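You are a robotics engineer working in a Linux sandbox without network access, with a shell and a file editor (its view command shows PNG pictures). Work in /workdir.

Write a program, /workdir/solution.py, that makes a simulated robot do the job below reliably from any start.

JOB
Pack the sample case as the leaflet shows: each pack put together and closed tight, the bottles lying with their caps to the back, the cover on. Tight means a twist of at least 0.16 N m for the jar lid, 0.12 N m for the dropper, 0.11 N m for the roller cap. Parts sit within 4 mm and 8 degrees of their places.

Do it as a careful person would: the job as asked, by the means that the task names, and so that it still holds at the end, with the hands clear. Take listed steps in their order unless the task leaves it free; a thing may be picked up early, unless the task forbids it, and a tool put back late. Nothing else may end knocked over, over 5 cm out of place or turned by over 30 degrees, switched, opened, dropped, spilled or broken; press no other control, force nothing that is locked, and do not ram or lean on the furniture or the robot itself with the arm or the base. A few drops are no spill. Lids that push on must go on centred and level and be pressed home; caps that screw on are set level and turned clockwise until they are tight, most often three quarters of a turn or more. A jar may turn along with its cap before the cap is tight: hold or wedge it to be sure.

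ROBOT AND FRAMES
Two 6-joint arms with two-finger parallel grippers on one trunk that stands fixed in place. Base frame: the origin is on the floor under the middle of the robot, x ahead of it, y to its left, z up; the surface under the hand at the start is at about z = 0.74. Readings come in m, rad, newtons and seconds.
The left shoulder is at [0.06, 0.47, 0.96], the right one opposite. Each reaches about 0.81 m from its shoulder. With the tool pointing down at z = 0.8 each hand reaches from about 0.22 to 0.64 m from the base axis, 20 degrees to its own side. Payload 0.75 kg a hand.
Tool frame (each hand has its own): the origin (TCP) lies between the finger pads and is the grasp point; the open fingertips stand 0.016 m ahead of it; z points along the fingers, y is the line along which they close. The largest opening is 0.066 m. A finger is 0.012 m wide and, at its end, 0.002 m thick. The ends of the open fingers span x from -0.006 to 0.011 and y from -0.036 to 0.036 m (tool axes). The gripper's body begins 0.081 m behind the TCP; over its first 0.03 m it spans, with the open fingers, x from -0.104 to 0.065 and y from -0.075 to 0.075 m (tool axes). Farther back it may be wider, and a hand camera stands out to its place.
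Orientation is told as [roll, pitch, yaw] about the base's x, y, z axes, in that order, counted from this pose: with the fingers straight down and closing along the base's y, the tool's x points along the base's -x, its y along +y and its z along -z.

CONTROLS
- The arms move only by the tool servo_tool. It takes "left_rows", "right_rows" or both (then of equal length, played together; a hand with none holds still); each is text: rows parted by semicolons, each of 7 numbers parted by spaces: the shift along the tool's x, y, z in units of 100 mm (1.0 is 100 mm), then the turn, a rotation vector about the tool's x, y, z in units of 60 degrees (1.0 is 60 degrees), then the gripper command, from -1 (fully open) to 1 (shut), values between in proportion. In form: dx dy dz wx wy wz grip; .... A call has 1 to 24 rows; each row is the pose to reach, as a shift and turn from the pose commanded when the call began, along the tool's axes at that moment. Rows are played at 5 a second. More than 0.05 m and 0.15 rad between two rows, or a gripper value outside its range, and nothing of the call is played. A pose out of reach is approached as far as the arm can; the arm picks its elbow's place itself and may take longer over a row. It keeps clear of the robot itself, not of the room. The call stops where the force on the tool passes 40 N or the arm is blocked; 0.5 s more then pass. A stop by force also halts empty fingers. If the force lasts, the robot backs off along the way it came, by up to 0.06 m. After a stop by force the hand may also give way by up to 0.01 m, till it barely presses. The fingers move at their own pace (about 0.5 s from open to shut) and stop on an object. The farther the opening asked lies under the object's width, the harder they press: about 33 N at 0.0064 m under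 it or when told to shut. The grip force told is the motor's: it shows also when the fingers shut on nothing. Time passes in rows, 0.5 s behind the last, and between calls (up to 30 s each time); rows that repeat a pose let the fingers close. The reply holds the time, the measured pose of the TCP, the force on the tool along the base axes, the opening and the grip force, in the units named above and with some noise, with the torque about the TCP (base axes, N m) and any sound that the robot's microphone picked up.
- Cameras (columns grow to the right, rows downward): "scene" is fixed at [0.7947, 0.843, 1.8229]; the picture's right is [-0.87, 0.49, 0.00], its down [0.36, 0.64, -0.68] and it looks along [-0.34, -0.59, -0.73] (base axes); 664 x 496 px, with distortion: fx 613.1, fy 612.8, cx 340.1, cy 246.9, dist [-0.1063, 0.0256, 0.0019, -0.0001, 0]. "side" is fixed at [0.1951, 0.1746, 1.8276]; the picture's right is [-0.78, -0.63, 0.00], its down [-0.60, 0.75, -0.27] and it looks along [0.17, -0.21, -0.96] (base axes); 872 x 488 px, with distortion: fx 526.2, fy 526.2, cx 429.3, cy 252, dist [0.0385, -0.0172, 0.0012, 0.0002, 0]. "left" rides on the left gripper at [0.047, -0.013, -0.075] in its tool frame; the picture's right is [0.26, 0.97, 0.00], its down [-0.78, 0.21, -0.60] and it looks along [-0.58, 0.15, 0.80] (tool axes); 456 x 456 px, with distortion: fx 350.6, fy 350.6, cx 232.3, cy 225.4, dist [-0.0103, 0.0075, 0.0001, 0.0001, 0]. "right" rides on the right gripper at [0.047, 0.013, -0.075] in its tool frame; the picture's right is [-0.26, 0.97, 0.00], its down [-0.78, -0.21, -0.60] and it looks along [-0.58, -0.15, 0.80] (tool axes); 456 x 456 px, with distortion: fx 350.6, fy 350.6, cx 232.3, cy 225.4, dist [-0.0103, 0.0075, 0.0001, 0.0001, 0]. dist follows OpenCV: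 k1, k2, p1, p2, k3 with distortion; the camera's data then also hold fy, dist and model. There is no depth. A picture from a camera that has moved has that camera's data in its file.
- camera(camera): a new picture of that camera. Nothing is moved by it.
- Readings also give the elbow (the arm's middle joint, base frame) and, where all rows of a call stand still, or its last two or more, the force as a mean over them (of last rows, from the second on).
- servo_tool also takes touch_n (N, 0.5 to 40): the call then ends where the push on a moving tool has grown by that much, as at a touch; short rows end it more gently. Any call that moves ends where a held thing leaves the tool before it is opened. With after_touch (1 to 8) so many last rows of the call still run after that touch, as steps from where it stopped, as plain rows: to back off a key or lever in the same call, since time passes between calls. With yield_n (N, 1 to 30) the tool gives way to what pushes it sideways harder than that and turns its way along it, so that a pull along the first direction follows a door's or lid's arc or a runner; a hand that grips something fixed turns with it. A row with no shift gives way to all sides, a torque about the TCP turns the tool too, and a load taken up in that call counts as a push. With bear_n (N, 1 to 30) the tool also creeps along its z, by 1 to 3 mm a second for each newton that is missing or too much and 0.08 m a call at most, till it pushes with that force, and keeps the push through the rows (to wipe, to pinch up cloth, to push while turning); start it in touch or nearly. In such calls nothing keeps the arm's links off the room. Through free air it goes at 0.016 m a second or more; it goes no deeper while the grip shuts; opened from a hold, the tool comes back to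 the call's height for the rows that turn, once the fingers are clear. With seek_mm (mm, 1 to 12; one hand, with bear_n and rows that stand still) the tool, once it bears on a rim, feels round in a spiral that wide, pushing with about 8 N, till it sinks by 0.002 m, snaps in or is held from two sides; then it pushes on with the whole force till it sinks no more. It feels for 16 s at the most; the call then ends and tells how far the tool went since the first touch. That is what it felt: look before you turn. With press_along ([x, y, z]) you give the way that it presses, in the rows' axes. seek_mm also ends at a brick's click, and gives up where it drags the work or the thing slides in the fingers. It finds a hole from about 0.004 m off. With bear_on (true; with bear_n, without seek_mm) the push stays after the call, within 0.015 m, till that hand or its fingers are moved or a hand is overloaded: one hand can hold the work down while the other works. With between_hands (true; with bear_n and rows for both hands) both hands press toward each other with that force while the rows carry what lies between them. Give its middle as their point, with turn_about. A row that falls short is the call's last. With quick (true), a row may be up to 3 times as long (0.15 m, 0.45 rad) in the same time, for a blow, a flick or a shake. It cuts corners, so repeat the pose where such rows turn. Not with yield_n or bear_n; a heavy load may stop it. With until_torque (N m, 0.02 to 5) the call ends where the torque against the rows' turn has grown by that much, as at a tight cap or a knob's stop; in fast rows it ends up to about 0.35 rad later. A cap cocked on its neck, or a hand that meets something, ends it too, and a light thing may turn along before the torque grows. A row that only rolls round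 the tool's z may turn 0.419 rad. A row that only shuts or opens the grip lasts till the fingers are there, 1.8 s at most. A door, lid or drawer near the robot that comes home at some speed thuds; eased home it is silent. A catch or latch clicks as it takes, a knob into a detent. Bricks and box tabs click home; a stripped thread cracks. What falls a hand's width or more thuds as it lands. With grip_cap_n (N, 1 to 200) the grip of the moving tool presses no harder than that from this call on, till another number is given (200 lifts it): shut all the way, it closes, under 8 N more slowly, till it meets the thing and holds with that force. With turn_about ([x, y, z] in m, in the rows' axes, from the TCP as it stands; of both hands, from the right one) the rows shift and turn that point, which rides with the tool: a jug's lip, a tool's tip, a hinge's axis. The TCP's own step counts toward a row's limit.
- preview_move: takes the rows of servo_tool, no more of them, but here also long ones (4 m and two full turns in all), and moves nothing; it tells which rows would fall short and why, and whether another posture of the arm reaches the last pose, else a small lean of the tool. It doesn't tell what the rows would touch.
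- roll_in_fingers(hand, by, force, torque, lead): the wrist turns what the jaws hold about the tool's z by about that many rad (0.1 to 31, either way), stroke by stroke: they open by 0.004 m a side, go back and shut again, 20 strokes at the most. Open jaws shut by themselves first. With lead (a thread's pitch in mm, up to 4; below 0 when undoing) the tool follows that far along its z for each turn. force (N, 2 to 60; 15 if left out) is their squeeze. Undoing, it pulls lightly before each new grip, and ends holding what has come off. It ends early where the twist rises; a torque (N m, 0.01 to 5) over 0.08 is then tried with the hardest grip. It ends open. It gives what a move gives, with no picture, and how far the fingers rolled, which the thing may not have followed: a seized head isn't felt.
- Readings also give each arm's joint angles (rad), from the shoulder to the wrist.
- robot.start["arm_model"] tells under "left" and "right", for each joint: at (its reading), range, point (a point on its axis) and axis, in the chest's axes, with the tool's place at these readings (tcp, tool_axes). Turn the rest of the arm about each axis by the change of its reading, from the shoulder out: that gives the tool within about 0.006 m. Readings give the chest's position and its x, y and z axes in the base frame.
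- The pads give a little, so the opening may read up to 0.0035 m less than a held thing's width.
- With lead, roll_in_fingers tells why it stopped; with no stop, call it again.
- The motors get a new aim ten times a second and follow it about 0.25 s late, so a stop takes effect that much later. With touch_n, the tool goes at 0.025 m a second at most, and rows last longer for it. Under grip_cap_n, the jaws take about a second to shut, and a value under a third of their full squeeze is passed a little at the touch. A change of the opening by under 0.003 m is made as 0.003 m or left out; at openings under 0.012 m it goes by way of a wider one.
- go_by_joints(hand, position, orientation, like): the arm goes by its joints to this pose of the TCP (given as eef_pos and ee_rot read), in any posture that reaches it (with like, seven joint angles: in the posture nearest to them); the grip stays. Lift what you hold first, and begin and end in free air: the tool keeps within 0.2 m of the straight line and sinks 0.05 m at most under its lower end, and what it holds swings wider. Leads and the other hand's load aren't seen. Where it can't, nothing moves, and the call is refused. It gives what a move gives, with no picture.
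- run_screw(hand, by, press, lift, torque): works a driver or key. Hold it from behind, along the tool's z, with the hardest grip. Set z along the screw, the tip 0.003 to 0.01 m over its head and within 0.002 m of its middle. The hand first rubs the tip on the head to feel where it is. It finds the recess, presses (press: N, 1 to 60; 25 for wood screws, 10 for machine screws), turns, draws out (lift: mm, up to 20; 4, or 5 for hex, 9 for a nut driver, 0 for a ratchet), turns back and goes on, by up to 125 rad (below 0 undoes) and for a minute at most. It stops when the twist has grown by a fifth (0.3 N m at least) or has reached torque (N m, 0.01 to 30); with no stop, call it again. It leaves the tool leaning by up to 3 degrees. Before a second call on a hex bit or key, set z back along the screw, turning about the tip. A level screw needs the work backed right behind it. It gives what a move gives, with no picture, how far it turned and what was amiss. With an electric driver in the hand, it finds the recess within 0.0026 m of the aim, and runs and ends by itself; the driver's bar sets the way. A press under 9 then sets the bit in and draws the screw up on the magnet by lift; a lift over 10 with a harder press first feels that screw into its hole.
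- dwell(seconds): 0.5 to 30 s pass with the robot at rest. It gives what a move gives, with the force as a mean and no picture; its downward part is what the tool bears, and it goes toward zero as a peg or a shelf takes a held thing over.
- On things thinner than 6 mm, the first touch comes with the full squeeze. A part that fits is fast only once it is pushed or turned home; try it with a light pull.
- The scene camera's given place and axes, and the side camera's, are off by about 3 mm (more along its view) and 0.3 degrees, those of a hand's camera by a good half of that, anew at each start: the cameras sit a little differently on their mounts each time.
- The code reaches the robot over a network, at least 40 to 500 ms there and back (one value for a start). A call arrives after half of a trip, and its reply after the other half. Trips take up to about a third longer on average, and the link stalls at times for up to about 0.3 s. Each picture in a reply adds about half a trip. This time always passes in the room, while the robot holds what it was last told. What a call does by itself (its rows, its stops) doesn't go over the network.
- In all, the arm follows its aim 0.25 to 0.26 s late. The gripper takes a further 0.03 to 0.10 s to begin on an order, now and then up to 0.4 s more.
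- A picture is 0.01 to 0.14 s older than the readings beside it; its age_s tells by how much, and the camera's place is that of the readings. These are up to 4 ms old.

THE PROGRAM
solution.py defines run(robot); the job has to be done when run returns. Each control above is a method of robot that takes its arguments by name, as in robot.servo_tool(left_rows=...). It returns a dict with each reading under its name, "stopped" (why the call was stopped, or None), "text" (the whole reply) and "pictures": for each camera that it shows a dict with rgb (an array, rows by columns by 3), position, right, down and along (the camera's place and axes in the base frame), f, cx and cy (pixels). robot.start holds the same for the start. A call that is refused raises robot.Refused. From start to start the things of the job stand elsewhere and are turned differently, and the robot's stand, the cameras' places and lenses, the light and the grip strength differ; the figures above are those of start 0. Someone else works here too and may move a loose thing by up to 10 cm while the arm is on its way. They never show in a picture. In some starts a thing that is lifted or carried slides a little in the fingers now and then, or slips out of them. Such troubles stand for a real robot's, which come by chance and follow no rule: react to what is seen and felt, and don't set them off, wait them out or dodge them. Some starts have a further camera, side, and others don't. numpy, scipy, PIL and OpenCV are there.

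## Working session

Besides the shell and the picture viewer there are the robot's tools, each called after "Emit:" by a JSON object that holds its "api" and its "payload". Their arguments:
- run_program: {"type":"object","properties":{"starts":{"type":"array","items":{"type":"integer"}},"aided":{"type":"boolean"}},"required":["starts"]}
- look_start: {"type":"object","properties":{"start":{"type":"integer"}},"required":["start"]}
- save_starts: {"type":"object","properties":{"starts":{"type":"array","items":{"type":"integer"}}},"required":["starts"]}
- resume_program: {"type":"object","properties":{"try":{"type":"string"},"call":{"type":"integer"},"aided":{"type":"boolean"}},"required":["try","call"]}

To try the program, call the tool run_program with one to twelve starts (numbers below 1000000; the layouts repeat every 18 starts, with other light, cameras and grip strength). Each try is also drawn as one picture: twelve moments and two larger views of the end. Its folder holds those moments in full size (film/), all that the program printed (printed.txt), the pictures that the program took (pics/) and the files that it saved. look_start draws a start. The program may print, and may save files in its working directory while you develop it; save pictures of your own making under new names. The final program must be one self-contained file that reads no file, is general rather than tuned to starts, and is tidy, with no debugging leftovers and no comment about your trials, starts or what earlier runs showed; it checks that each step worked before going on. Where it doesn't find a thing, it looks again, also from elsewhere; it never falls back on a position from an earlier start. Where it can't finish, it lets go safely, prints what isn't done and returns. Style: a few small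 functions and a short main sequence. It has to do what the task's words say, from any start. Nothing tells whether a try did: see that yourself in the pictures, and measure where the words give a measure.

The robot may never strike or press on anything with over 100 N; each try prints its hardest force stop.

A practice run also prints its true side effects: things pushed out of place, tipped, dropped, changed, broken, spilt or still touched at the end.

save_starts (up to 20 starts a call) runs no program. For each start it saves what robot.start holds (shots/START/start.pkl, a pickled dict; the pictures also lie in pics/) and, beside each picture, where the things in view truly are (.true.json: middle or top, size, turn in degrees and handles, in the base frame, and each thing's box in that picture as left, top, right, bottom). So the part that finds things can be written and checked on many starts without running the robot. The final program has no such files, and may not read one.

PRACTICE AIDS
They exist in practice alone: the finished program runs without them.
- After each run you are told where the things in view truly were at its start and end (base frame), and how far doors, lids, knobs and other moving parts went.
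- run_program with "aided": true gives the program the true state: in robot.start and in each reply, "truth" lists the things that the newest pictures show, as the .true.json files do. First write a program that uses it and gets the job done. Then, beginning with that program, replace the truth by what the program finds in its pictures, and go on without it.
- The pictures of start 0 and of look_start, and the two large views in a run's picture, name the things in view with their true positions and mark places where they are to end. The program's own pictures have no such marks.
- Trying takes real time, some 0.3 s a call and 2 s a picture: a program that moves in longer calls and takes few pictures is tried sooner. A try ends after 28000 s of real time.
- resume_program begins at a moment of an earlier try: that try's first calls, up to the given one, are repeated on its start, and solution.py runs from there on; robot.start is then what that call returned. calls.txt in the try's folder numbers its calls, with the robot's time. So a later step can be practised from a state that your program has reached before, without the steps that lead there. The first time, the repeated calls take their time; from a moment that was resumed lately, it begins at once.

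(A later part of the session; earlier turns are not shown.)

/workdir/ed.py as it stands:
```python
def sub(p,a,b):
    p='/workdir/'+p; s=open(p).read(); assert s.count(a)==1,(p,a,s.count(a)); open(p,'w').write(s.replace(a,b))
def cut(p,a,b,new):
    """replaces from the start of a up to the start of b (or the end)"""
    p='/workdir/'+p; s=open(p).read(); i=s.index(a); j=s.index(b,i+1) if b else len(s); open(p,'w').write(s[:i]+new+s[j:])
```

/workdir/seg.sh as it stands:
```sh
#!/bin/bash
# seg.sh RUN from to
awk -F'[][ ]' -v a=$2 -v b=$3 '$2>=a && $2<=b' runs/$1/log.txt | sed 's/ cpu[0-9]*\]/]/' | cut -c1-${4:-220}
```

Emit:
{"api": "run_program", "payload": {"starts": [30,31,32,33,34,35], "aided": true}}

```text
start 30: the program ran to its end; ended at 2726 s after 1404 calls; force stops 0; side effects: none; picture: runs/051_start30/film.png
truly, at the start (base frame, m): cream jar middle [0.429, 0.476, 0.762], turned 85.0 degrees; inner cup middle [0.364, 0.044, 0.764], turned -121.0 degrees; jar liner middle [0.393, 0.314, 0.754], turned -85.0 degrees; dropper bottle middle [0.425, -0.072, 0.788], turned 29.0 degrees; roller bottle middle [0.577, -0.357, 0.781], turned -160.0 degrees; perfume bottle middle [0.725, -0.277, 0.752], turned 91.0 degrees; powder compact middle [0.361, -0.175, 0.759], turned -170.0 degrees; case cover middle [0.557, 0.31, 0.787], turned -90.0 degrees; jar lid middle [0.376, 0.154, 0.758], turned -76.0 degrees; dropper middle [0.587, -0.18, 0.809], turned -90.0 degrees; roller insert middle [0.469, -0.285, 0.757], turned 134.0 degrees; roller cap middle [0.506, -0.138, 0.76], turned 83.0 degrees; perfume cap middle [0.376, -0.296, 0.763], turned -144.0 degrees; kitting board middle [0.502, 0.02, 0.745], turned -90.0 degrees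; dropper hanger middle [0.587, -0.18, 0.782], turned -90.0 degrees; sample case middle [0.547, 0.02, 0.763], turned -90.0 degrees
truly, at the end (base frame, m): cream jar middle [0.578, 0.101, 0.778], turned 177.0 degrees; inner cup middle [0.579, 0.101, 0.781], turned 21.0 degrees; jar liner middle [0.58, 0.101, 0.793], turned -140.0 degrees; dropper bottle middle [0.531, 0.034, 0.778], turned 89.0 degrees; roller bottle middle [0.537, -0.014, 0.777], turned 91.0 degrees; perfume bottle middle [0.544, -0.067, 0.776], turned 90.0 degrees; powder compact middle [0.506, 0.099, 0.776], turned 0.0 degrees; case cover middle [0.546, 0.015, 0.793], turned -89.0 degrees; jar lid middle [0.578, 0.101, 0.793], turned 174.0 degrees; dropper middle [0.55, 0.034, 0.778], turned -91.0 degrees; roller insert middle [0.57, -0.014, 0.777], turned -90.0 degrees; roller cap middle [0.571, -0.014, 0.777], turned 90.0 degrees; perfume cap middle [0.576, -0.067, 0.776], turned -90.0 degrees

start 31: the program ran to its end; ended at 2145 s after 1348 calls; force stops 0; side effects: none; picture: runs/051_start31/film.png
truly, at the start (base frame, m): cream jar middle [0.31, 0.398, 0.766], turned 26.0 degrees; inner cup middle [0.359, -0.017, 0.764], turned -32.0 degrees; jar liner middle [0.306, 0.282, 0.754], turned -94.0 degrees; dropper bottle middle [0.3, -0.399, 0.788], turned 130.0 degrees; roller bottle middle [0.509, -0.397, 0.781], turned 139.0 degrees; perfume bottle middle [0.538, -0.311, 0.791], turned -30.0 degrees; powder compact middle [0.446, -0.227, 0.759], turned 35.0 degrees; case cover middle [0.561, 0.28, 0.787], turned 3.0 degrees; jar lid middle [0.329, 0.073, 0.758], turned -33.0 degrees; dropper middle [0.537, -0.23, 0.809], turned -90.0 degrees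; roller insert middle [0.323, -0.451, 0.757], turned -57.0 degrees; roller cap middle [0.334, -0.224, 0.76], turned 91.0 degrees; perfume cap middle [0.479, -0.335, 0.763], turned 51.0 degrees; dropper hanger middle [0.537, -0.23, 0.782], turned -90.0 degrees; kitting board middle [0.452, -0.03, 0.745], turned -90.0 degrees; sample case middle [0.497, -0.03, 0.763], turned -90.0 degrees
truly, at the end (base frame, m): cream jar middle [0.527, 0.05, 0.778], turned -93.0 degrees; inner cup middle [0.526, 0.051, 0.781], turned 68.0 degrees; jar liner middle [0.526, 0.051, 0.793], turned -123.0 degrees; dropper bottle middle [0.478, -0.016, 0.779], turned -89.0 degrees; roller bottle middle [0.485, -0.064, 0.777], turned 91.0 degrees; perfume bottle middle [0.492, -0.117, 0.776], turned -89.0 degrees; powder compact middle [0.454, 0.049, 0.776], turned -179.0 degrees; case cover middle [0.493, -0.035, 0.793], turned -89.0 degrees; jar lid middle [0.527, 0.05, 0.793], turned 26.0 degrees; dropper middle [0.498, -0.016, 0.779], turned 91.0 degrees; roller insert middle [0.519, -0.063, 0.777], turned -89.0 degrees; roller cap middle [0.519, -0.063, 0.777], turned 91.0 degrees; perfume cap middle [0.525, -0.117, 0.776], turned 91.0 degrees; dropper hanger middle [0.537, -0.23, 0.782], turned -90.0 degrees

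start 32: the program ran to its end; ended at 2157 s after 1313 calls; force stops 0; side effects: none; picture: runs/051_start32/film.png
truly, at the start (base frame, m): cream jar middle [0.363, 0.418, 0.764], turned 67.0 degrees; inner cup middle [0.357, 0.222, 0.764], turned 26.0 degrees; jar liner middle [0.417, -0.065, 0.754], turned -31.0 degrees; dropper bottle middle [0.582, -0.423, 0.788], turned -11.0 degrees; roller bottle middle [0.463, -0.35, 0.781], turned 12.0 degrees; perfume bottle middle [0.553, -0.325, 0.791], turned 44.0 degrees; powder compact middle [0.416, 0.018, 0.759], turned -70.0 degrees; case cover middle [0.557, 0.26, 0.787], turned -90.0 degrees; jar lid middle [0.407, 0.11, 0.758], turned -90.0 degrees; dropper middle [0.587, -0.23, 0.809], turned -90.0 degrees; roller insert middle [0.521, -0.467, 0.757], turned -67.0 degrees; roller cap middle [0.389, -0.14, 0.76], turned -7.0 degrees; perfume cap middle [0.4, -0.499, 0.752], turned -1.0 degrees; kitting board middle [0.502, -0.03, 0.745], turned -90.0 degrees; dropper hanger middle [0.587, -0.23, 0.782], turned -90.0 degrees; sample case middle [0.547, -0.03, 0.763], turned -90.0 degrees
truly, at the end (base frame, m): cream jar middle [0.578, 0.053, 0.778], turned -4.0 degrees; inner cup middle [0.578, 0.053, 0.781], turned 17.0 degrees; jar liner middle [0.577, 0.053, 0.793], turned 117.0 degrees; dropper bottle middle [0.53, -0.012, 0.779], turned -89.0 degrees; roller bottle middle [0.537, -0.06, 0.777], turned -90.0 degrees; perfume bottle middle [0.543, -0.114, 0.776], turned 91.0 degrees; powder compact middle [0.506, 0.052, 0.776], turned 0.0 degrees; case cover middle [0.546, -0.031, 0.793], turned -90.0 degrees; jar lid middle [0.578, 0.053, 0.793], turned 165.0 degrees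; dropper middle [0.55, -0.012, 0.779], turned -89.0 degrees; roller insert middle [0.57, -0.06, 0.777], turned -90.0 degrees; roller cap middle [0.571, -0.06, 0.777], turned 90.0 degrees; perfume cap middle [0.576, -0.113, 0.776], turned 91.0 degrees

start 33: the program ran to its end; ended at 2258 s after 1258 calls; force stops 0; side effects: none; picture: runs/051_start33/film.png
truly, at the start (base frame, m): cream jar middle [0.348, 0.349, 0.766], turned -173.0 degrees; inner cup middle [0.387, 0.272, 0.764], turned 177.0 degrees; jar liner middle [0.309, 0.167, 0.754], turned 63.0 degrees; dropper bottle middle [0.476, -0.225, 0.788], turned -3.0 degrees; roller bottle middle [0.43, -0.218, 0.781], turned -65.0 degrees; perfume bottle middle [0.299, -0.29, 0.791], turned -91.0 degrees; powder compact middle [0.577, -0.36, 0.759], turned -96.0 degrees; case cover middle [0.507, 0.26, 0.787], turned -90.0 degrees; jar lid middle [0.352, 0.058, 0.758], turned 79.0 degrees; dropper middle [0.537, -0.23, 0.809], turned -90.0 degrees; roller insert middle [0.485, -0.5, 0.748], turned 37.0 degrees; roller cap middle [0.471, -0.276, 0.76], turned -86.0 degrees; perfume cap middle [0.316, -0.38, 0.763], turned -53.0 degrees; kitting board middle [0.452, -0.03, 0.745], turned -90.0 degrees; sample case middle [0.497, -0.03, 0.763], turned -90.0 degrees; dropper hanger middle [0.537, -0.23, 0.782], turned -90.0 degrees
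truly, at the end (base frame, m): cream jar middle [0.529, 0.051, 0.778], turned 86.0 degrees; inner cup middle [0.53, 0.051, 0.781], turned 124.0 degrees; jar liner middle [0.529, 0.051, 0.793], turned -34.0 degrees; dropper bottle middle [0.481, -0.016, 0.779], turned -90.0 degrees; roller bottle middle [0.487, -0.061, 0.777], turned 90.0 degrees; perfume bottle middle [0.494, -0.116, 0.776], turned 91.0 degrees; powder compact middle [0.458, 0.05, 0.776], turned -89.0 degrees; case cover middle [0.496, -0.034, 0.793], turned -90.0 degrees; jar lid middle [0.529, 0.051, 0.793], turned 75.0 degrees; dropper middle [0.501, -0.016, 0.779], turned -90.0 degrees; roller insert middle [0.521, -0.061, 0.777], turned 90.0 degrees; roller cap middle [0.522, -0.061, 0.777], turned 90.0 degrees; perfume cap middle [0.527, -0.116, 0.776], turned 90.0 degrees; dropper hanger middle [0.537, -0.23, 0.782], turned -90.0 degrees

start 34: the program ran to its end; ended at 2037 s after 1330 calls; force stops 0; side effects: none; picture: runs/051_start34/film.png
truly, at the start (base frame, m): cream jar middle [0.362, 0.406, 0.766], turned -111.0 degrees; inner cup middle [0.309, 0.302, 0.764], turned -155.0 degrees; jar liner middle [0.362, 0.192, 0.754], turned -90.0 degrees; dropper bottle middle [0.475, -0.445, 0.788], turned -9.0 degrees; roller bottle middle [0.377, -0.394, 0.781], turned -18.0 degrees; perfume bottle middle [0.461, -0.357, 0.791], turned -139.0 degrees; powder compact middle [0.321, -0.129, 0.759], turned -180.0 degrees; case cover middle [0.528, 0.352, 0.787], turned 110.0 degrees; jar lid middle [0.354, 0.071, 0.758], turned -111.0 degrees; dropper middle [0.537, -0.23, 0.809], turned -90.0 degrees; roller insert middle [0.345, -0.307, 0.757], turned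 145.0 degrees; roller cap middle [0.542, -0.409, 0.76], turned 28.0 degrees; perfume cap middle [0.571, -0.348, 0.763], turned 107.0 degrees; kitting board middle [0.452, -0.03, 0.745], turned -90.0 degrees; sample case middle [0.497, -0.03, 0.763], turned -90.0 degrees; dropper hanger middle [0.537, -0.23, 0.782], turned -90.0 degrees
truly, at the end (base frame, m): cream jar middle [0.528, 0.053, 0.778], turned -157.0 degrees; inner cup middle [0.528, 0.053, 0.781], turned 58.0 degrees; dropper bottle middle [0.48, -0.012, 0.779], turned 91.0 degrees; roller bottle middle [0.391, -0.384, 0.781], turned -34.0 degrees; perfume bottle middle [0.461, -0.357, 0.791], turned -139.0 degrees; powder compact middle [0.321, -0.129, 0.759], turned -180.0 degrees; case cover middle [0.528, 0.352, 0.787], turned 110.0 degrees; jar lid middle [0.528, 0.053, 0.793], turned -65.0 degrees; dropper middle [0.499, -0.012, 0.779], turned -89.0 degrees; roller insert middle [0.391, -0.384, 0.815], turned -77.0 degrees; roller cap middle [0.375, -0.012, 0.76], turned 147.0 degrees; perfume cap middle [0.571, -0.348, 0.763], turned 107.0 degrees; dropper hanger middle [0.537, -0.23, 0.782], turned -90.0 degrees
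Stopped: the roller cap did not go into its seat. Not done: put_in (roller cap), screw_tight (roller cap), put_in (roller bottle), put_in (perfume cap), press_home (perfume cap), put_in (perfume bottle), put_in (compact), put_in (cover)

start 35: the program ran to its end; ended at 2279 s after 1357 calls; force stops 0; side effects: none; picture: runs/051_start35/film.png
truly, at the start (base frame, m): cream jar middle [0.383, 0.446, 0.766], turned 160.0 degrees; inner cup middle [0.424, 0.318, 0.764], turned -45.0 degrees; jar liner middle [0.417, -0.068, 0.754], turned -4.0 degrees; dropper bottle middle [0.4, -0.002, 0.788], turned -38.0 degrees; roller bottle middle [0.597, -0.282, 0.781], turned -104.0 degrees; perfume bottle middle [0.432, -0.265, 0.791], turned 100.0 degrees; powder compact middle [0.404, 0.066, 0.759], turned -16.0 degrees; case cover middle [0.557, 0.31, 0.787], turned -90.0 degrees; jar lid middle [0.37, 0.182, 0.758], turned 126.0 degrees; dropper middle [0.587, -0.18, 0.809], turned -90.0 degrees; roller insert middle [0.397, -0.209, 0.757], turned 116.0 degrees; roller cap middle [0.516, -0.207, 0.76], turned -39.0 degrees; perfume cap middle [0.36, -0.074, 0.763], turned -52.0 degrees; kitting board middle [0.502, 0.02, 0.745], turned -90.0 degrees; dropper hanger middle [0.587, -0.18, 0.782], turned -90.0 degrees; sample case middle [0.547, 0.02, 0.763], turned -90.0 degrees
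truly, at the end (base frame, m): cream jar middle [0.576, 0.104, 0.778], turned 125.0 degrees; inner cup middle [0.577, 0.105, 0.781], turned -53.0 degrees; jar liner middle [0.577, 0.105, 0.793], turned 91.0 degrees; dropper bottle middle [0.529, 0.039, 0.779], turned -89.0 degrees; roller bottle middle [0.536, -0.009, 0.777], turned -89.0 degrees; perfume bottle middle [0.543, -0.063, 0.776], turned 91.0 degrees; powder compact middle [0.504, 0.103, 0.776], turned 1.0 degrees; case cover middle [0.543, 0.021, 0.793], turned -89.0 degrees; jar lid middle [0.576, 0.104, 0.793], turned 10.0 degrees; dropper middle [0.548, 0.039, 0.779], turned 91.0 degrees; roller cap middle [0.57, -0.008, 0.777], turned 91.0 degrees; perfume cap middle [0.575, -0.062, 0.776], turned -89.0 degrees
```

```bash
cd /workdir; cat dig.py; python3 dig.py 051 2>&1 | cut -c1-260 | head -90
```

```text
"""dev: digest of runs: python3 dig.py 042 [-l]"""
import sys,glob,re
for d in sorted(glob.glob(f'/workdir/runs/{sys.argv[1]}*_start*'),key=lambda d:(d.split('_start')[0],int(d.split('start')[1]))):
    L=open(d+'/log.txt').read().splitlines(); out=[]; low=[]
    for l in L:
        m=re.match(r'\[(\d+) \S+ \S+\] +(.*)',l)
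        if not m: continue
        c,t=m.groups()
        if t.startswith(('TROUBLE','CRASH','REFUSED','GAVE','seated?')) or 'FLIP' in t: out.append(f'{c}:{t[:130].replace("TROUBLE ","").replace("the ","")}')
        elif t.startswith('said') and not re.search(r"\['heard: (snap|click)[^']*'\] *$",t): out.append(f'{c}:{t[5:120]}')
        elif t.startswith('=='): low.append('|'+t[3:].replace('put_in_','').replace('_bottle','B').replace('screw_tight_','S').replace('press_home_','P')[:9])
        elif t.startswith('lowered'): low.append(f"{float(t.split('over ')[1]):.0f}")
    print('##',d.split('/')[-1],L[-1][:70]); print('  ','; '.join(out)[:1500])
    if '-l' in sys.argv: print('  ',' '.join(low))
## 051_start30 [1404 2726s cpu229] END left: []
   307:seated? jar 8.508 4.23; 572:seated? jar 9.661 3.515; 751:seated? dropper bottle 6.338 2.227; 1020:seated? roller bottle 2.627 2.258; 1026:seated? roller bottle 3.132 2.786; 1032:seated? roller bottle 4.681 4.065; 1085:found no way to set perfume bottle 
## 051_start31 [1348 2145s cpu224] END left: []
   300:seated? jar 9.422 5.53; 560:seated? jar 9.118 2.607; 749:seated? dropper bottle 5.653 2.016; 829:insert did not go into its seat; 1055:seated? roller bottle 3.381 2.18; 1061:seated? roller bottle 4.466 2.794; 1190:seated? perfume bottle 7.003 2.98; 1243
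## 051_start32 [1313 2157s cpu225] END left: []
   319:cover is not where it was; 400:seated? jar 11.129 7.317; 653:seated? jar 9.793 2.985; 819:seated? dropper bottle 4.459 1.62; 941:left arm cannot reach there; 1060:seated? roller bottle 4.402 1.595; 1199:seated? perfume bottle 7.826 2.728; 1247:seated? c
## 051_start33 [1258 2257s cpu221] END left: []
   303:seated? jar 6.967 4.536; 547:seated? jar 9.652 2.38; 744:seated? dropper bottle 5.428 2.855; 1008:seated? roller bottle 3.556 3.574; 1014:seated? roller bottle 5.66 4.307; 1151:seated? perfume bottle 7.653 2.982; 1201:seated? compact 9.692 6.374; 1257:s
## 051_start34 [1330 2037s cpu204] END left: [('put_in', 'roller cap'), ('screw_tight
   247:ends roller cap [[0.51, 0.2], [0.64, 0.18]] FLIP; 304:seated? jar 8.072 6.144; 369:servo_tool ['stopped in row 12 (left hand): the held thing left the tool; the commanded pose is now the measured on; 369:liner slipped out of left hand; 409:liner is not 
## 051_start35 [1357 2279s cpu231] END left: []
   244:ends roller cap [[0.79, 0.11], [0.64, 0.0]] FLIP; 264:jar is not where it was; 358:seated? jar 9.023 4.626; 602:seated? jar 10.491 3.151; 696:dropper did not go into its seat; 876:seated? dropper bottle 4.511 2.081; 1117:seated? roller bottle 4.713 2.50
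```

```bash
cd /workdir; python3 - <<'EOF'
from ed import *
sub('dig.py',"if t.startswith(('TROUBLE','CRASH','REFUSED','GAVE','seated?')) or","if t.startswith(('TROUBLE','CRASH','REFUSED','GAVE')+('seated?',)*('-s' in sys.argv)) or")
EOF
python3 dig.py 051 -l | cut -c1-1600
```

```text
## 051_start30 [1404 2726s cpu229] END left: []
   1085:found no way to set perfume bottle down
   |surveyed |jar 3 |cup 6 |liner 6 |lid 9 10 2 |Slid |jar 2 |dropper 14 14 5 |Sdropper |dropperB 6 |insert 9 9 9 3 |Pinsert 5 |roller_ca 9 2 |Sroller_c |rollerB -1 0 5 |perfume_c 3 |perfume_c 4 4 2 |Pperfume_ 4 |perfumeB 3 1 -2 8 |compact 4 2 |cover 1
## 051_start31 [1348 2145s cpu224] END left: []
   829:insert did not go into its seat; 1263:servo_tool ['stopped in row 4 (left hand): the held thing left the tool; the commanded pose is now the measured one; 1263:cover slipped out of left hand
   |surveyed |jar 2 |cup 7 |liner 5 |lid 2 |Slid |jar 2 |dropper 5 |Sdropper |dropperB 4 |insert 5 5 6 5 5 5 5 5 7 10 10 |insert 11 10 5 |Pinsert 5 |roller_ca 9 3 |Sroller_c |rollerB 2 -0 2 |perfume_c 1 |Pperfume_ 3 |perfumeB 4 -1 -1 6 |compact 8 8 8 3 |cover |cover -1
## 051_start32 [1313 2157s cpu225] END left: []
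   319:cover is not where it was; 941:left arm cannot reach there
   |surveyed |jar |jar 2 |cup 15 |liner 5 |lid 2 |Slid |jar 2 |dropper 5 |Sdropper |dropperB 6 |insert 5 |Pinsert 5 |roller_ca 2 |Sroller_c |Sroller_c 2 |rollerB -1 -0 5 |perfume_c 2 |Pperfume_ 3 |perfumeB 4 1 -1 6 |compact 2 |cover -0
## 051_start33 [1258 2257s cpu221] END left: []
   
   |surveyed |jar 3 |cup 8 |liner 7 |lid 2 |Slid |jar 3 |dropper 14 5 |Sdropper |dropperB 4 |insert 1 |Pinsert 5 |roller_ca 5 3 |Sroller_c |rollerB -0 -1 3 |perfume_c 1 |Pperfume_ 3 |perfumeB 4 0 -1 6 |compact 2 |cover 1
## 051_start34 [1330 2037s cpu204] END left: [('put_in', 'roller cap'), ('screw_tight
   247:ends roller cap [[0.51, 0.2], [0.64, 0.18]] FLIP; 369:servo_tool ['stopped in row 12 (left hand): the held thing left the tool; the commanded pose is now the measured on; 369:liner slipped out of left hand; 409:liner is not where it was; 934:roller cap did not go into its seat; 982:roller cap did not go into its seat; 1065:roller cap did not go into its seat; 1123:roller cap did not go into its seat; 1173:roller cap did not go into its seat; 1263:roller cap did not go into its seat; 1314:roller cap did not go into its seat
   |surveyed |jar 2 |cup 7 |liner |liner |liner 7 |lid 10 6 |Slid |jar 2 |dropper 5 |Sdropper |dropperB 6 |insert 4 |Pinsert 5 |roller_ca 22 22 22 22 22 22 22 22 22 22 22 |roller_ca 22 22 22 22 22 22 22 22 22 22 22 |roller_ca 5 22 22 22 22 22 22 22 22 22 22 22 |roller_ca 22 22 22 22 22 22 22 22 22 22 22 |roller_ca 22 22 22 22 22 22 22 22 22 22 22 |roller_ca 2 22 22 22 22 22 22 22 22 22 22 21 |roller_ca 22 22 22 22 22 22 22 22 22 22 22 4
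## 051_start35 [1357 2279s cpu231] END left: []
   244:ends roller cap [[0.79, 0.11], [0.64, 0.0]] FLIP; 264:jar is not where it was; 696:dropper did not go into its seat
   |surveyed |jar |jar 2 |cup 8 |liner 4 |lid 6 |Slid |jar 2 |dropper 13 14 14 13 14 22 13 13 13 13 14 |dropper 4 |Sdropper 5 |dropperB 5 |insert 1 4 |Pinsert 4 |roller_ca 2 |Sroller_c |rollerB 3 0 6 |perfume_c 1 |Pperfume_ 3 |perfumeB 2 1 -0 6 |compact 2 |cover 1
```

```bash
cd /workdir; grep -h "  ends" runs/04[1-4]_*/log.txt runs/051*/log.txt | cut -c1-100; ls runs/04[1-4]_*/s_*ends_roller* runs/051*/s_*ends_roller* | wc -l; python3 sh.py 8 0.62 'runs/04[124]_*/s_*ends_roller*' 'runs/051*/s_*ends_roller*'; cat sh.py
```

```text
[250 624s cpu164]   ends roller cap [[0.77, 0.03], [0.77, 0.11]] 
[250 609s cpu176]   ends roller cap [[0.46, 0.02], [0.62, 0.15]] 
[239 572s cpu159]   ends roller cap [[0.63, 0.07], [0.72, 0.15]] 
[252 590s cpu129]   ends roller cap [[0.8, 0.01], [0.8, 0.11]] 
[261 605s cpu130]   ends perfume cap [[0.43, 0.94], [0.62, 0.15]] FLIP
[244 565s cpu142]   ends roller cap [[0.78, 0.11], [0.74, 0.01]] FLIP
[228 515s cpu117]   ends roller cap [[0.72, 0.02], [0.71, 0.11]] 
[255 690s cpu136]   ends roller cap [[0.72, 0.02], [0.65, 0.16]] 
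[237 548s cpu132]   ends roller cap [[0.4, 0.03], [0.71, 0.11]] 
[834 1405s cpu161]   ends roller cap [[0.73, 0.11], [0.52, 0.0]] FLIP
[237 600s cpu119]   ends roller cap [[0.74, 0.0], [0.66, 0.1]] 
[247 562s cpu131]   ends roller cap [[0.74, 0.02], [0.72, 0.14]] 
[244 549s cpu120]   ends roller cap [[0.75, 0.13], [0.3, 0.02]] FLIP
[242 534s cpu145]   ends roller cap [[0.57, 0.03], [0.49, 0.12]] 
[228 540s cpu142]   ends roller cap [[0.53, 0.11], [0.77, 0.01]] FLIP
[247 613s cpu174]   ends roller cap [[0.45, 0.03], [0.72, 0.1]] 
[255 608s cpu167]   ends roller cap [[0.65, 0.0], [0.63, 0.19]] 
[248 646s cpu145]   ends roller cap [[0.4, 0.03], [0.79, 0.11]] 
[244 543s cpu143]   ends roller cap [[0.7, 0.03], [0.64, 0.11]] 
[245 560s cpu137]   ends roller cap [[0.7, 0.01], [0.73, 0.15]] 
[254 576s cpu138]   ends perfume cap [[0.7, 0.7], [0.58, 1.01]] 
[249 616s cpu151]   ends roller cap [[0.72, 0.01], [0.67, 0.43]] 
[247 574s cpu149]   ends roller cap [[0.51, 0.2], [0.64, 0.18]] FLIP
[244 557s cpu130]   ends roller cap [[0.79, 0.11], [0.64, 0.0]] FLIP
44
"""dev: python3 sh.py cols scale glob... -> view/a.png"""
import sys,glob,os
from lib_dev import *
fs=[f for g in sys.argv[3:] for f in sorted(glob.glob(g))]
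sheet([np.array(Image.open(f).convert('RGB')) for f in fs],'a',int(sys.argv[1]),float(sys.argv[2]),[f.split('start')[-1].replace('/s_',' ').replace('/film','').rsplit('.',1)[0] for f in fs])
```

```bash
cd /workdir; python3 sh.py 6 0.9 'runs/051_start3[345]/s_*ends_*' 'runs/051_start32/s_*ends_*'
```

```text
(no output)
```

View /workdir/view/a.png

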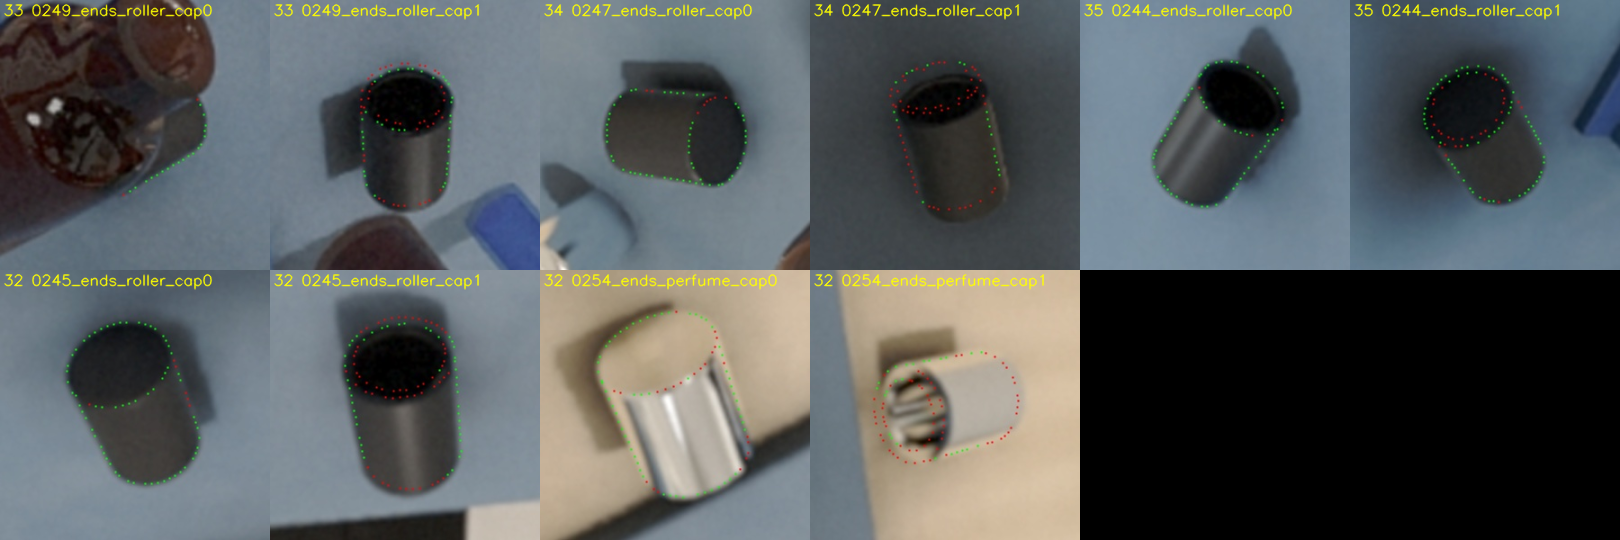

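```bash
cd /workdir; cat > overs.py <<'EOF'
import glob,re,collections,sys
D=collections.defaultdict(list)
for f in sorted(glob.glob('runs/04[124]_*/log.txt')+glob.glob('runs/05[1-9]_*/log.txt')+glob.glob('runs/0[6-9]?_*/log.txt')):
    step=None;mate=False
    for l in open(f):
        if '== ' in l: step=l.split('== ')[1].strip(); mate=False
        elif 'grasp' in l or 'relocate' in l: mate=False
        elif 'true?' in l and l.count(' d=')==2: mate=True
        elif 'lowered' in l and mate: D[step].append(float(l.split('over ')[1]))
        elif 'seated?' in l: mate=False
for k,v in D.items():
    c=collections.Counter(int(round(x)) for x in v); print(k,' '.join(f'{a}:{c[a]}' for a in sorted(c)))
EOF
python3 overs.py; ./seg.sh 051_start34 350 412 200 | grep -v "adjust" | head -30;  ./seg.sh 051_start31 1255 1290 200 | grep -v adjust | head
```

```text
[350 729s]     true? cup d=[-0.1, -1.5, 0.0] tilt 0/0
[350 729s] == put_in_liner
[358 746s] grasp liner left 1.827 [-0.96, 0.77, -0.23, 0.34, 1.45, 0.51]
[361 752s]     true? liner d=[0.4, 0.4, 0.2] tilt 0/0
[365 758s]   closed on liner 45.4 [-0.13, -0.03, 0.11]
[368 760s]   held liner [6.76, 6.7, 6.4] 0.866 [0.2, -0.1, -0.1, 0.1, 0.2, 0.1]
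[369 764s]   said servo_tool ['stopped in row 12 (left hand): the held thing left the tool; the commanded pose is now the measured one'] [[0.848, 0.696, 0.0, 1.377, -0.157, 1.175, 0.449], [0.223, -0.4
[369 764s] TROUBLE the liner slipped out of the left hand
[394 796s] found liner [16.18, 0.0] 16.989
[394 796s]     true? liner d=[-0.4, 0.9, 0.0] tilt 0/0
[394 796s] == put_in_liner
[405 818s] grasp liner left 1.746 [-0.54, 0.46, 0.38, -0.8, 0.6, -1.45]
[409 828s] TROUBLE the liner is not where it was
[1258 1994s]     true? cover d=[6.9, -2.0, -0.1] tilt 0/0
[1262 1999s]   closed on cover 23.2 [1.18, -0.03, 1.71]
[1263 2001s]   said servo_tool ['stopped in row 4 (left hand): the held thing left the tool; the commanded pose is now the measured one'] [[0.569, 0.78, 0.0, 1.103, -0.578, 1.429, -1.288], [0.218, -0.
[1263 2001s] TROUBLE the cover slipped out of the left hand
[1286 2031s] found cover [11.84, 0.0, 0.0, 0.16] 12.49
[1286 2031s]     true? cover d=[6.5, -2.1, -0.2] tilt 0/0
[1286 2031s] == put_in_coverTraceback (most recent call last):
  File "/workdir/overs.py", line 9, in <module>
    elif 'lowered' in l and mate: D[step].append(float(l.split('over ')[1]))
                                                       ~~~~~~~~~~~~~~~~^^^
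IndexError: list index out of range
```

```bash
cd /workdir; cat src/d_arm.py; ./seg.sh 051_start32 425 450 220 | head -20
```

```text
# ---------------------------------------------------------------- an arm

WIDEST = 0.0661
STIFFNESS = np.array([250, 265, 400, 60, 100, 12.0])
LEARNING = np.array([0.1, 0.25, 0.15, 0, 0, 0])
ERROR_SPREAD = np.r_[[0.03] * 6, [0.01, 0.01, 0.005, 0.006, 0.006, 0.02], 0.0012, 0.0012, 0.0025, [0.004] * 3]


class Arm:
    """One arm: its readings, their calibration, and motion that makes up for sag and friction.

    Joint angles (q) are as the motors read them. `errors` holds what lies between them and the truth:
    six joint offsets, a step of the shoulder and a step of the camera on its mount.
    """

    def __init__(self, cell, name, side):
        self.cell, self.name, self.side = cell, name, side
        self.shoulder = shift([0.06, 0.47 * side, 0.96])
        self.signs = np.array([-side, 1, 1, -side, 1, -side])
        self.errors, self.trails = np.zeros(18), np.zeros((2, 6))
        self.grip = WIDEST
        self.home = self.posture(shift([0.28, 0.42 * side, 1.05]) @ DOWN)
        self.read(cell.robot.start)
        self.forget()

    def read(self, reply):
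        q = np.delete(reply[self.name + '_joint angles'], 2) * self.signs - [0, 0, np.pi / 2, 0, 0, 0]
        told = shift(reply[self.name + '_eef_pos'])
        told[:3, :3] = Rotation.from_euler('xyz', reply[self.name + '_ee_rot']).as_matrix() @ DOWN[:3, :3]
        weights = np.repeat([8.0, 1.5], 3)
        rates, rest = jacobian(q) * weights[:, None], small_step(self.shoulder @ links(q)[2], told) * weights
        self.q = q + np.linalg.solve(rates.T @ rates + np.eye(6), rates.T @ rest)
        self.opening = reply[self.name + '_opening']
        self.holding = self.opening > 4 * MM and reply[self.name + '_grip_force'] > 1
        self.force, self.torque = np.array(reply[self.name + '_force']), np.array(reply[self.name + '_wrist_torque'])

    def tool(self, q, errors=None):
        errors = self.errors if errors is None else errors
        return self.shoulder @ screw(errors[6:12]) @ links(q + errors[:6])[2]

    @property
    def pose(self):
        return self.tool(self.q)

    @property
    def aim(self):
        return self.tool(self.goal)

    @property
    def mount(self):
        return CAMERA[self.side] @ screw(self.errors[12:])

    def posture(self, pose, margin=0.06):
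        q = posture(inv(self.shoulder @ screw(self.errors[6:12])) @ pose)
        return q - self.errors[:6] if q is not None and is_sound(q - self.errors[:6], margin) else None

    def line(self, q, poses):
        """The joint angles along these poses, going on from q; None where the arm cannot follow them."""
        path = [q]
        for pose in poses:
            path.append(self.posture(pose, 0.01))
            if path[-1] is None or abs(path[-1] - path[-2]).max() > 0.45:
                return None
        return path[1:]

    def balls(self, q, opening=None, load=None):
        """Balls (x, y, z, radius) that fill forearm and hand; load adds points (tool frame) of what it holds."""
        _, fore, tool = (self.shoulder @ screw(self.errors[6:12]) @ link for link in links(q + self.errors[:6]))
        one = FINGER_BALLS + [0, (self.opening if opening is None else opening) / 2, 0, 0]
        hand = np.vstack([one, one * [1, -1, 1, 1], PALM_BALLS] + ([] if load is None else [np.c_[load, 0 * load[:, 0]]]))
        return np.vstack([np.c_[carry(pose, balls[:, :3]), balls[:, 3]] for pose, balls in
                          ((fore, FOREARM_BALLS), (tool, hand))])

    def pieces(self, opening=None, fingers=FINGERS):
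        """The fingers as (shape, pose in the tool's frame)."""
        half = (self.opening if opening is None else opening) / 2
        return [(shape, shift(Y * half * side)) for shape, side in zip(fingers, (1, -1))]

    def command(self, q):
        """The pose to order so that the joints come to rest at q and press with the force `push`."""
        sag, slack = sag_and_slack(q)
        self.leaning = np.clip(self.leaning + (q + self.trim - self.target) / 0.0015, -1, 1)
        self.goal, self.target = q, q + self.trim
        bend = self.push @ self.aim[:3, :3] @ jacobian(q)[:3] / STIFFNESS if self.push.any() else 0
        trail = self.trails.mean(0) + (slack + (self.trails[1] - self.trails[0]) / 2) * self.leaning
        return self.shoulder @ links(self.target - sag + trail + bend)[2]

    def swing(self, q):
        """Goes straight in joint space, and learns how far the joints trail when they turn one way or the other."""
        self.trim = np.zeros(6)
        fine = [links(part)[2] for part in np.linspace(self.goal, q, 21)]
        longest = max(max(norm(step[:3]) / 0.035, norm(step[3:]) / 0.11) for step in map(small_step, fine, fine[1:]))
        count = int(max(20 * longest, abs(q - self.goal).max() / 0.15)) + 1
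        self.play([q + (self.goal - q) * left / count for left in [*range(count - 1, 0, -1), 0.4, 0.1, 0]])
        self.trails += LEARNING * np.clip(q - self.q, -0.01, 0.01) * [self.leaning == -1, self.leaning == 1]

    def anchor(self):
        """Orders the present pose outright, so that the rows that follow count from a known one."""
        order = self.command(self.goal)
        like = np.insert((self.goal + [0, 0, np.pi / 2, 0, 0, 0]) * self.signs, 2, 0)
        turned = Rotation.from_matrix(order[:3, :3] @ DOWN[:3, :3]).as_euler('xyz')
        self.cell.call('go_by_joints', hand=self.name, position=order[:3, 3].tolist(), orientation=turned.tolist(),
                       like=like.tolist())
        self.order = order

    def play(self, path):
        """Plays a row for each set of joint angles, and more where one would be too long."""
        poses = [self.order]
        for q in path:
            poses += steps(poses[-1], self.command(q), 0.047, 0.142)
        for first in range(1, len(poses), 24):
            orders = poses[first:first + 24]
            rows = [[*unscrew(inv(self.order) @ order) * np.repeat([10, 3 / np.pi], 3), 1 - 2 * self.grip / WIDEST]
                    for order in orders]
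            text = ';'.join(' '.join(f'{number:.5f}' for number in row) for row in rows)
            self.order = orders[-1]
            stopped = self.cell.call('servo_tool', **{self.name + '_rows': text})['stopped']
            if stopped:
                self.forget()
            self.cell.check_holds()
            if stopped:
                raise Trouble(f'the {self.name} arm was stopped: {stopped}')

    def forget(self):
        """Takes the measured pose for the commanded one, as the robot does after a stop."""
        self.goal = self.target = self.q
        self.leaning, self.trim, self.push = np.zeros(6), np.zeros(6), np.zeros(3)
        self.order = self.shoulder @ links(self.q)[2]

    def follow(self, poses):
        path = self.line(self.goal, poses)
        if path is None:
            raise Trouble(f'the {self.name} arm cannot reach there')
        self.play(path)

    def move(self, pose, speed=0.1):
        """Goes in a straight line."""
        self.follow(steps(self.aim, pose, speed / 5))

    @property
    def lag(self):
        return self.aim[:3, 3] - self.pose[:3, 3]

    def correct(self, free=np.zeros(3)):
        """Trims the big joints so that the next move makes up the lag, except along the direction `free`."""
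        rates = self.aim[:3, :3] @ jacobian(self.goal)[:3, :3]
        lag = self.lag - free * (self.lag @ free)
        self.trim[:3] += 0.6 * np.linalg.solve(rates.T @ rates + 0.002 * np.eye(3), rates.T @ lag)

    def settle(self, within=MM, free=np.zeros(3)):
        for _ in range(3):
            if norm(self.lag - free * (self.lag @ free)) > within:
                self.correct(free)
                self.play([self.goal])

    def press(self, force):
        self.push = np.array(force, float)
        self.play([self.goal] * 2)

        self.grip = float(np.clip(opening, 0, WIDEST))
        self.play([self.goal] * 2)


def steps(start, end, length=0.02, turned=0.12):
    """Poses along the straight way from start (left out) to end."""
    step = unscrew(inv(start) @ end)
    count = int(max(norm(step[:3]) / length, norm(step[3:]) / turned)) + 1
    return [start @ screw(step * (k + 1) / count) for k in range(count)]
[428 863s]   held cup [8.98, 8.92, 8.62] 0.901 [-0.3, -0.1, -0.4, 0.0, 0.1, -0.0]
[428 863s]   adjust ('case', [0.2, -0.1, -0.0, -0.0, -0.0, 0.1], 0.85) [196, 0]
[433 867s]   held cup [9.02, 8.97, 8.67] 0.906 [0.1, 0.0, -0.1, -0.1, 0.2, -0.1]
[433 867s]   adjust ('cup', [-0.0, -0.0, 0.1, -0.0, -0.0, -0.0], 0.9) ('case', [-0.0, -0.1, -0.1, 0.0, -0.0, -0.0], 0.84) [128, 127, 196, 0, 183, 0]
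[433 867s]     true? cup d=[1.0, -6.4, -0.4] tilt 0/0 jar d=[0.5, -7.2, -0.1] tilt 0/0
[443 876s]     lowered [0.0, -0.6, -2.7, -0.2, -0.8, -3.7, -7.0] [-0.75, 2.35, -7.01] tips 51.836 over 14.759
[448 880s]   adjust ('cup', [0.7, -1.1, 0.2, 0.0, 0.0, -0.0], 0.86) [144]
[448 880s]     true? cup d=[-0.5, -5.2, -0.0] tilt 0/0
[448 880s] == put_in_liner
```

```bash
cd /workdir; sed -i "s/elif 'lowered' in l and mate:/elif 'lowered' in l and 'over ' in l and mate:/" overs.py; python3 overs.py; ./seg.sh 051_start35 640 740 220 | grep -v "^.*adjust" | cut -c1-170 | head -32; python3 sh.py 3 1 'runs/051_start35/s_*mate_dropper.jpg' 'runs/051_start30/s_*mate_dropper.jpg'
```

```text
put_in_jar 1:2 2:23 3:8 4:1 12:1 14:1 20:2
put_in_cup 6:3 7:6 8:5 9:1 13:1 15:1
put_in_liner 4:1 5:5 6:6 7:5
put_in_lid 2:11 3:3 5:1 6:2 9:1 10:6
put_in_dropper 4:3 5:12 6:2 12:1 13:8 14:14 15:1 22:1
put_in_dropper_bottle 3:1 4:3 5:3 6:6 9:2 10:1 11:1
put_in_insert 1:3 3:4 4:8 5:9 6:1 7:2 9:7 10:5 11:1
put_in_roller_cap 1:1 2:11 3:4 4:1 9:4 16:1 17:1 18:1 21:1 22:76
put_in_roller_bottle -1:6 0:16 1:7 2:6 3:6 4:5 5:6 6:2
put_in_perfume_cap 1:10 2:4
put_in_perfume_bottle -2:4 -1:13 0:4 1:6 2:1 4:2 5:2 6:6 7:2 8:2
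put_in_compact 1:2 2:5 3:4 4:2 6:1 8:4 9:1
put_in_cover -1:2 0:4 1:6 2:2
[654 1207s]     lowered [-3.3, -0.3, -2.4, -1.3, -2.0, -2.8, -0.9, -1.9, -0.5, -1.4, -2.2, -2.0, -2.4, -2.3, -1.7, -4.7] [0.98, -1.44, -4.74] tips 78.509 over 12.627
[658 1211s]     lowered [-3.3, -1.7, -5.9] [-1.39, -0.23, -5.91] tips 79.606 over 13.726
[663 1216s]     lowered [-2.5, -2.5, -3.8, -7.0] [-0.03, -1.23, -6.96] tips 79.52 over 13.646
[667 1220s]     lowered [-2.6, -2.3, -3.3, -6.2] [-0.24, -1.39, -6.23] tips 78.742 over 12.89
[671 1224s]     lowered [-3.4, -2.6, -5.8] [-0.96, -0.55, -5.8] tips 79.625 over 13.745
[673 1226s]     lowered [-5.7] [-0.0, 0.08, -5.71] tips 88.349 over 22.455
[679 1233s]     lowered [-2.8, -1.7, -1.4, -0.7, -3.0, -6.2] [-0.02, -1.31, -6.16] tips 79.277 over 13.431
[683 1237s]     lowered [-1.9, -1.9, -3.2, -6.8] [-0.18, -1.14, -6.84] tips 79.275 over 13.409
[687 1241s]     lowered [-2.6, -1.2, -3.9, -6.6] [-0.42, -1.04, -6.58] tips 79.016 over 13.145
[691 1246s]     lowered [-2.8, -1.8, -3.8, -7.0] [-0.26, 0.52, -6.99] tips 79.339 over 13.45
[696 1251s]     lowered [-2.6, -2.5, -3.8, -6.9] [-0.15, -0.65, -6.93] tips 79.361 over 13.509
[696 1251s] TROUBLE the dropper did not go into its seat
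[699 1255s] == put_in_dropper
[699 1255s] stand_ready dropper bottle 1.258
[702 1258s]   held dropper [6.52, 6.42, 5.87] 0.586 [0.2, -0.1, 0.1, 0.1, 0.6, -0.0]
[708 1263s]   held dropper [6.54, 6.49, 6.21] 0.606 [-0.2, 0.1, 0.0, 0.0, 0.0, 0.0]
[708 1263s]     true? dropper d=[10.9, -7.1, 0.8] tilt 0/0 dropper bottle d=[11.6, -5.6, 0.1] tilt 0/0
[726 1283s]     lowered [-2.4, -1.3, -1.7, -1.1, -1.3, -1.9, -1.1, -1.5, -1.0, -0.6, -1.2, -1.0, -0.6, -1.5, -1.6, -1.3, -1.2] [-0.5, -0.37, -4.26] tips 70.405 over 4.257
[731 1287s]     true? dropper d=[11.9, -5.9, -1.9] tilt 0/0
[731 1287s] == screw_tight_dropper
[731 1287s] stand_ready dropper bottle 0
[731 1287s] relocate dropper bottle 1.664 [0.43, -0.11, 0.75]
[731 1287s] grasp dropper bottle right 1.614 [1.07, 0.6, 0.46, -2.62, 0.57, -0.29]
[737 1300s]     true? dropper bottle d=[12.5, -4.7, 0.2] tilt 0/0
```

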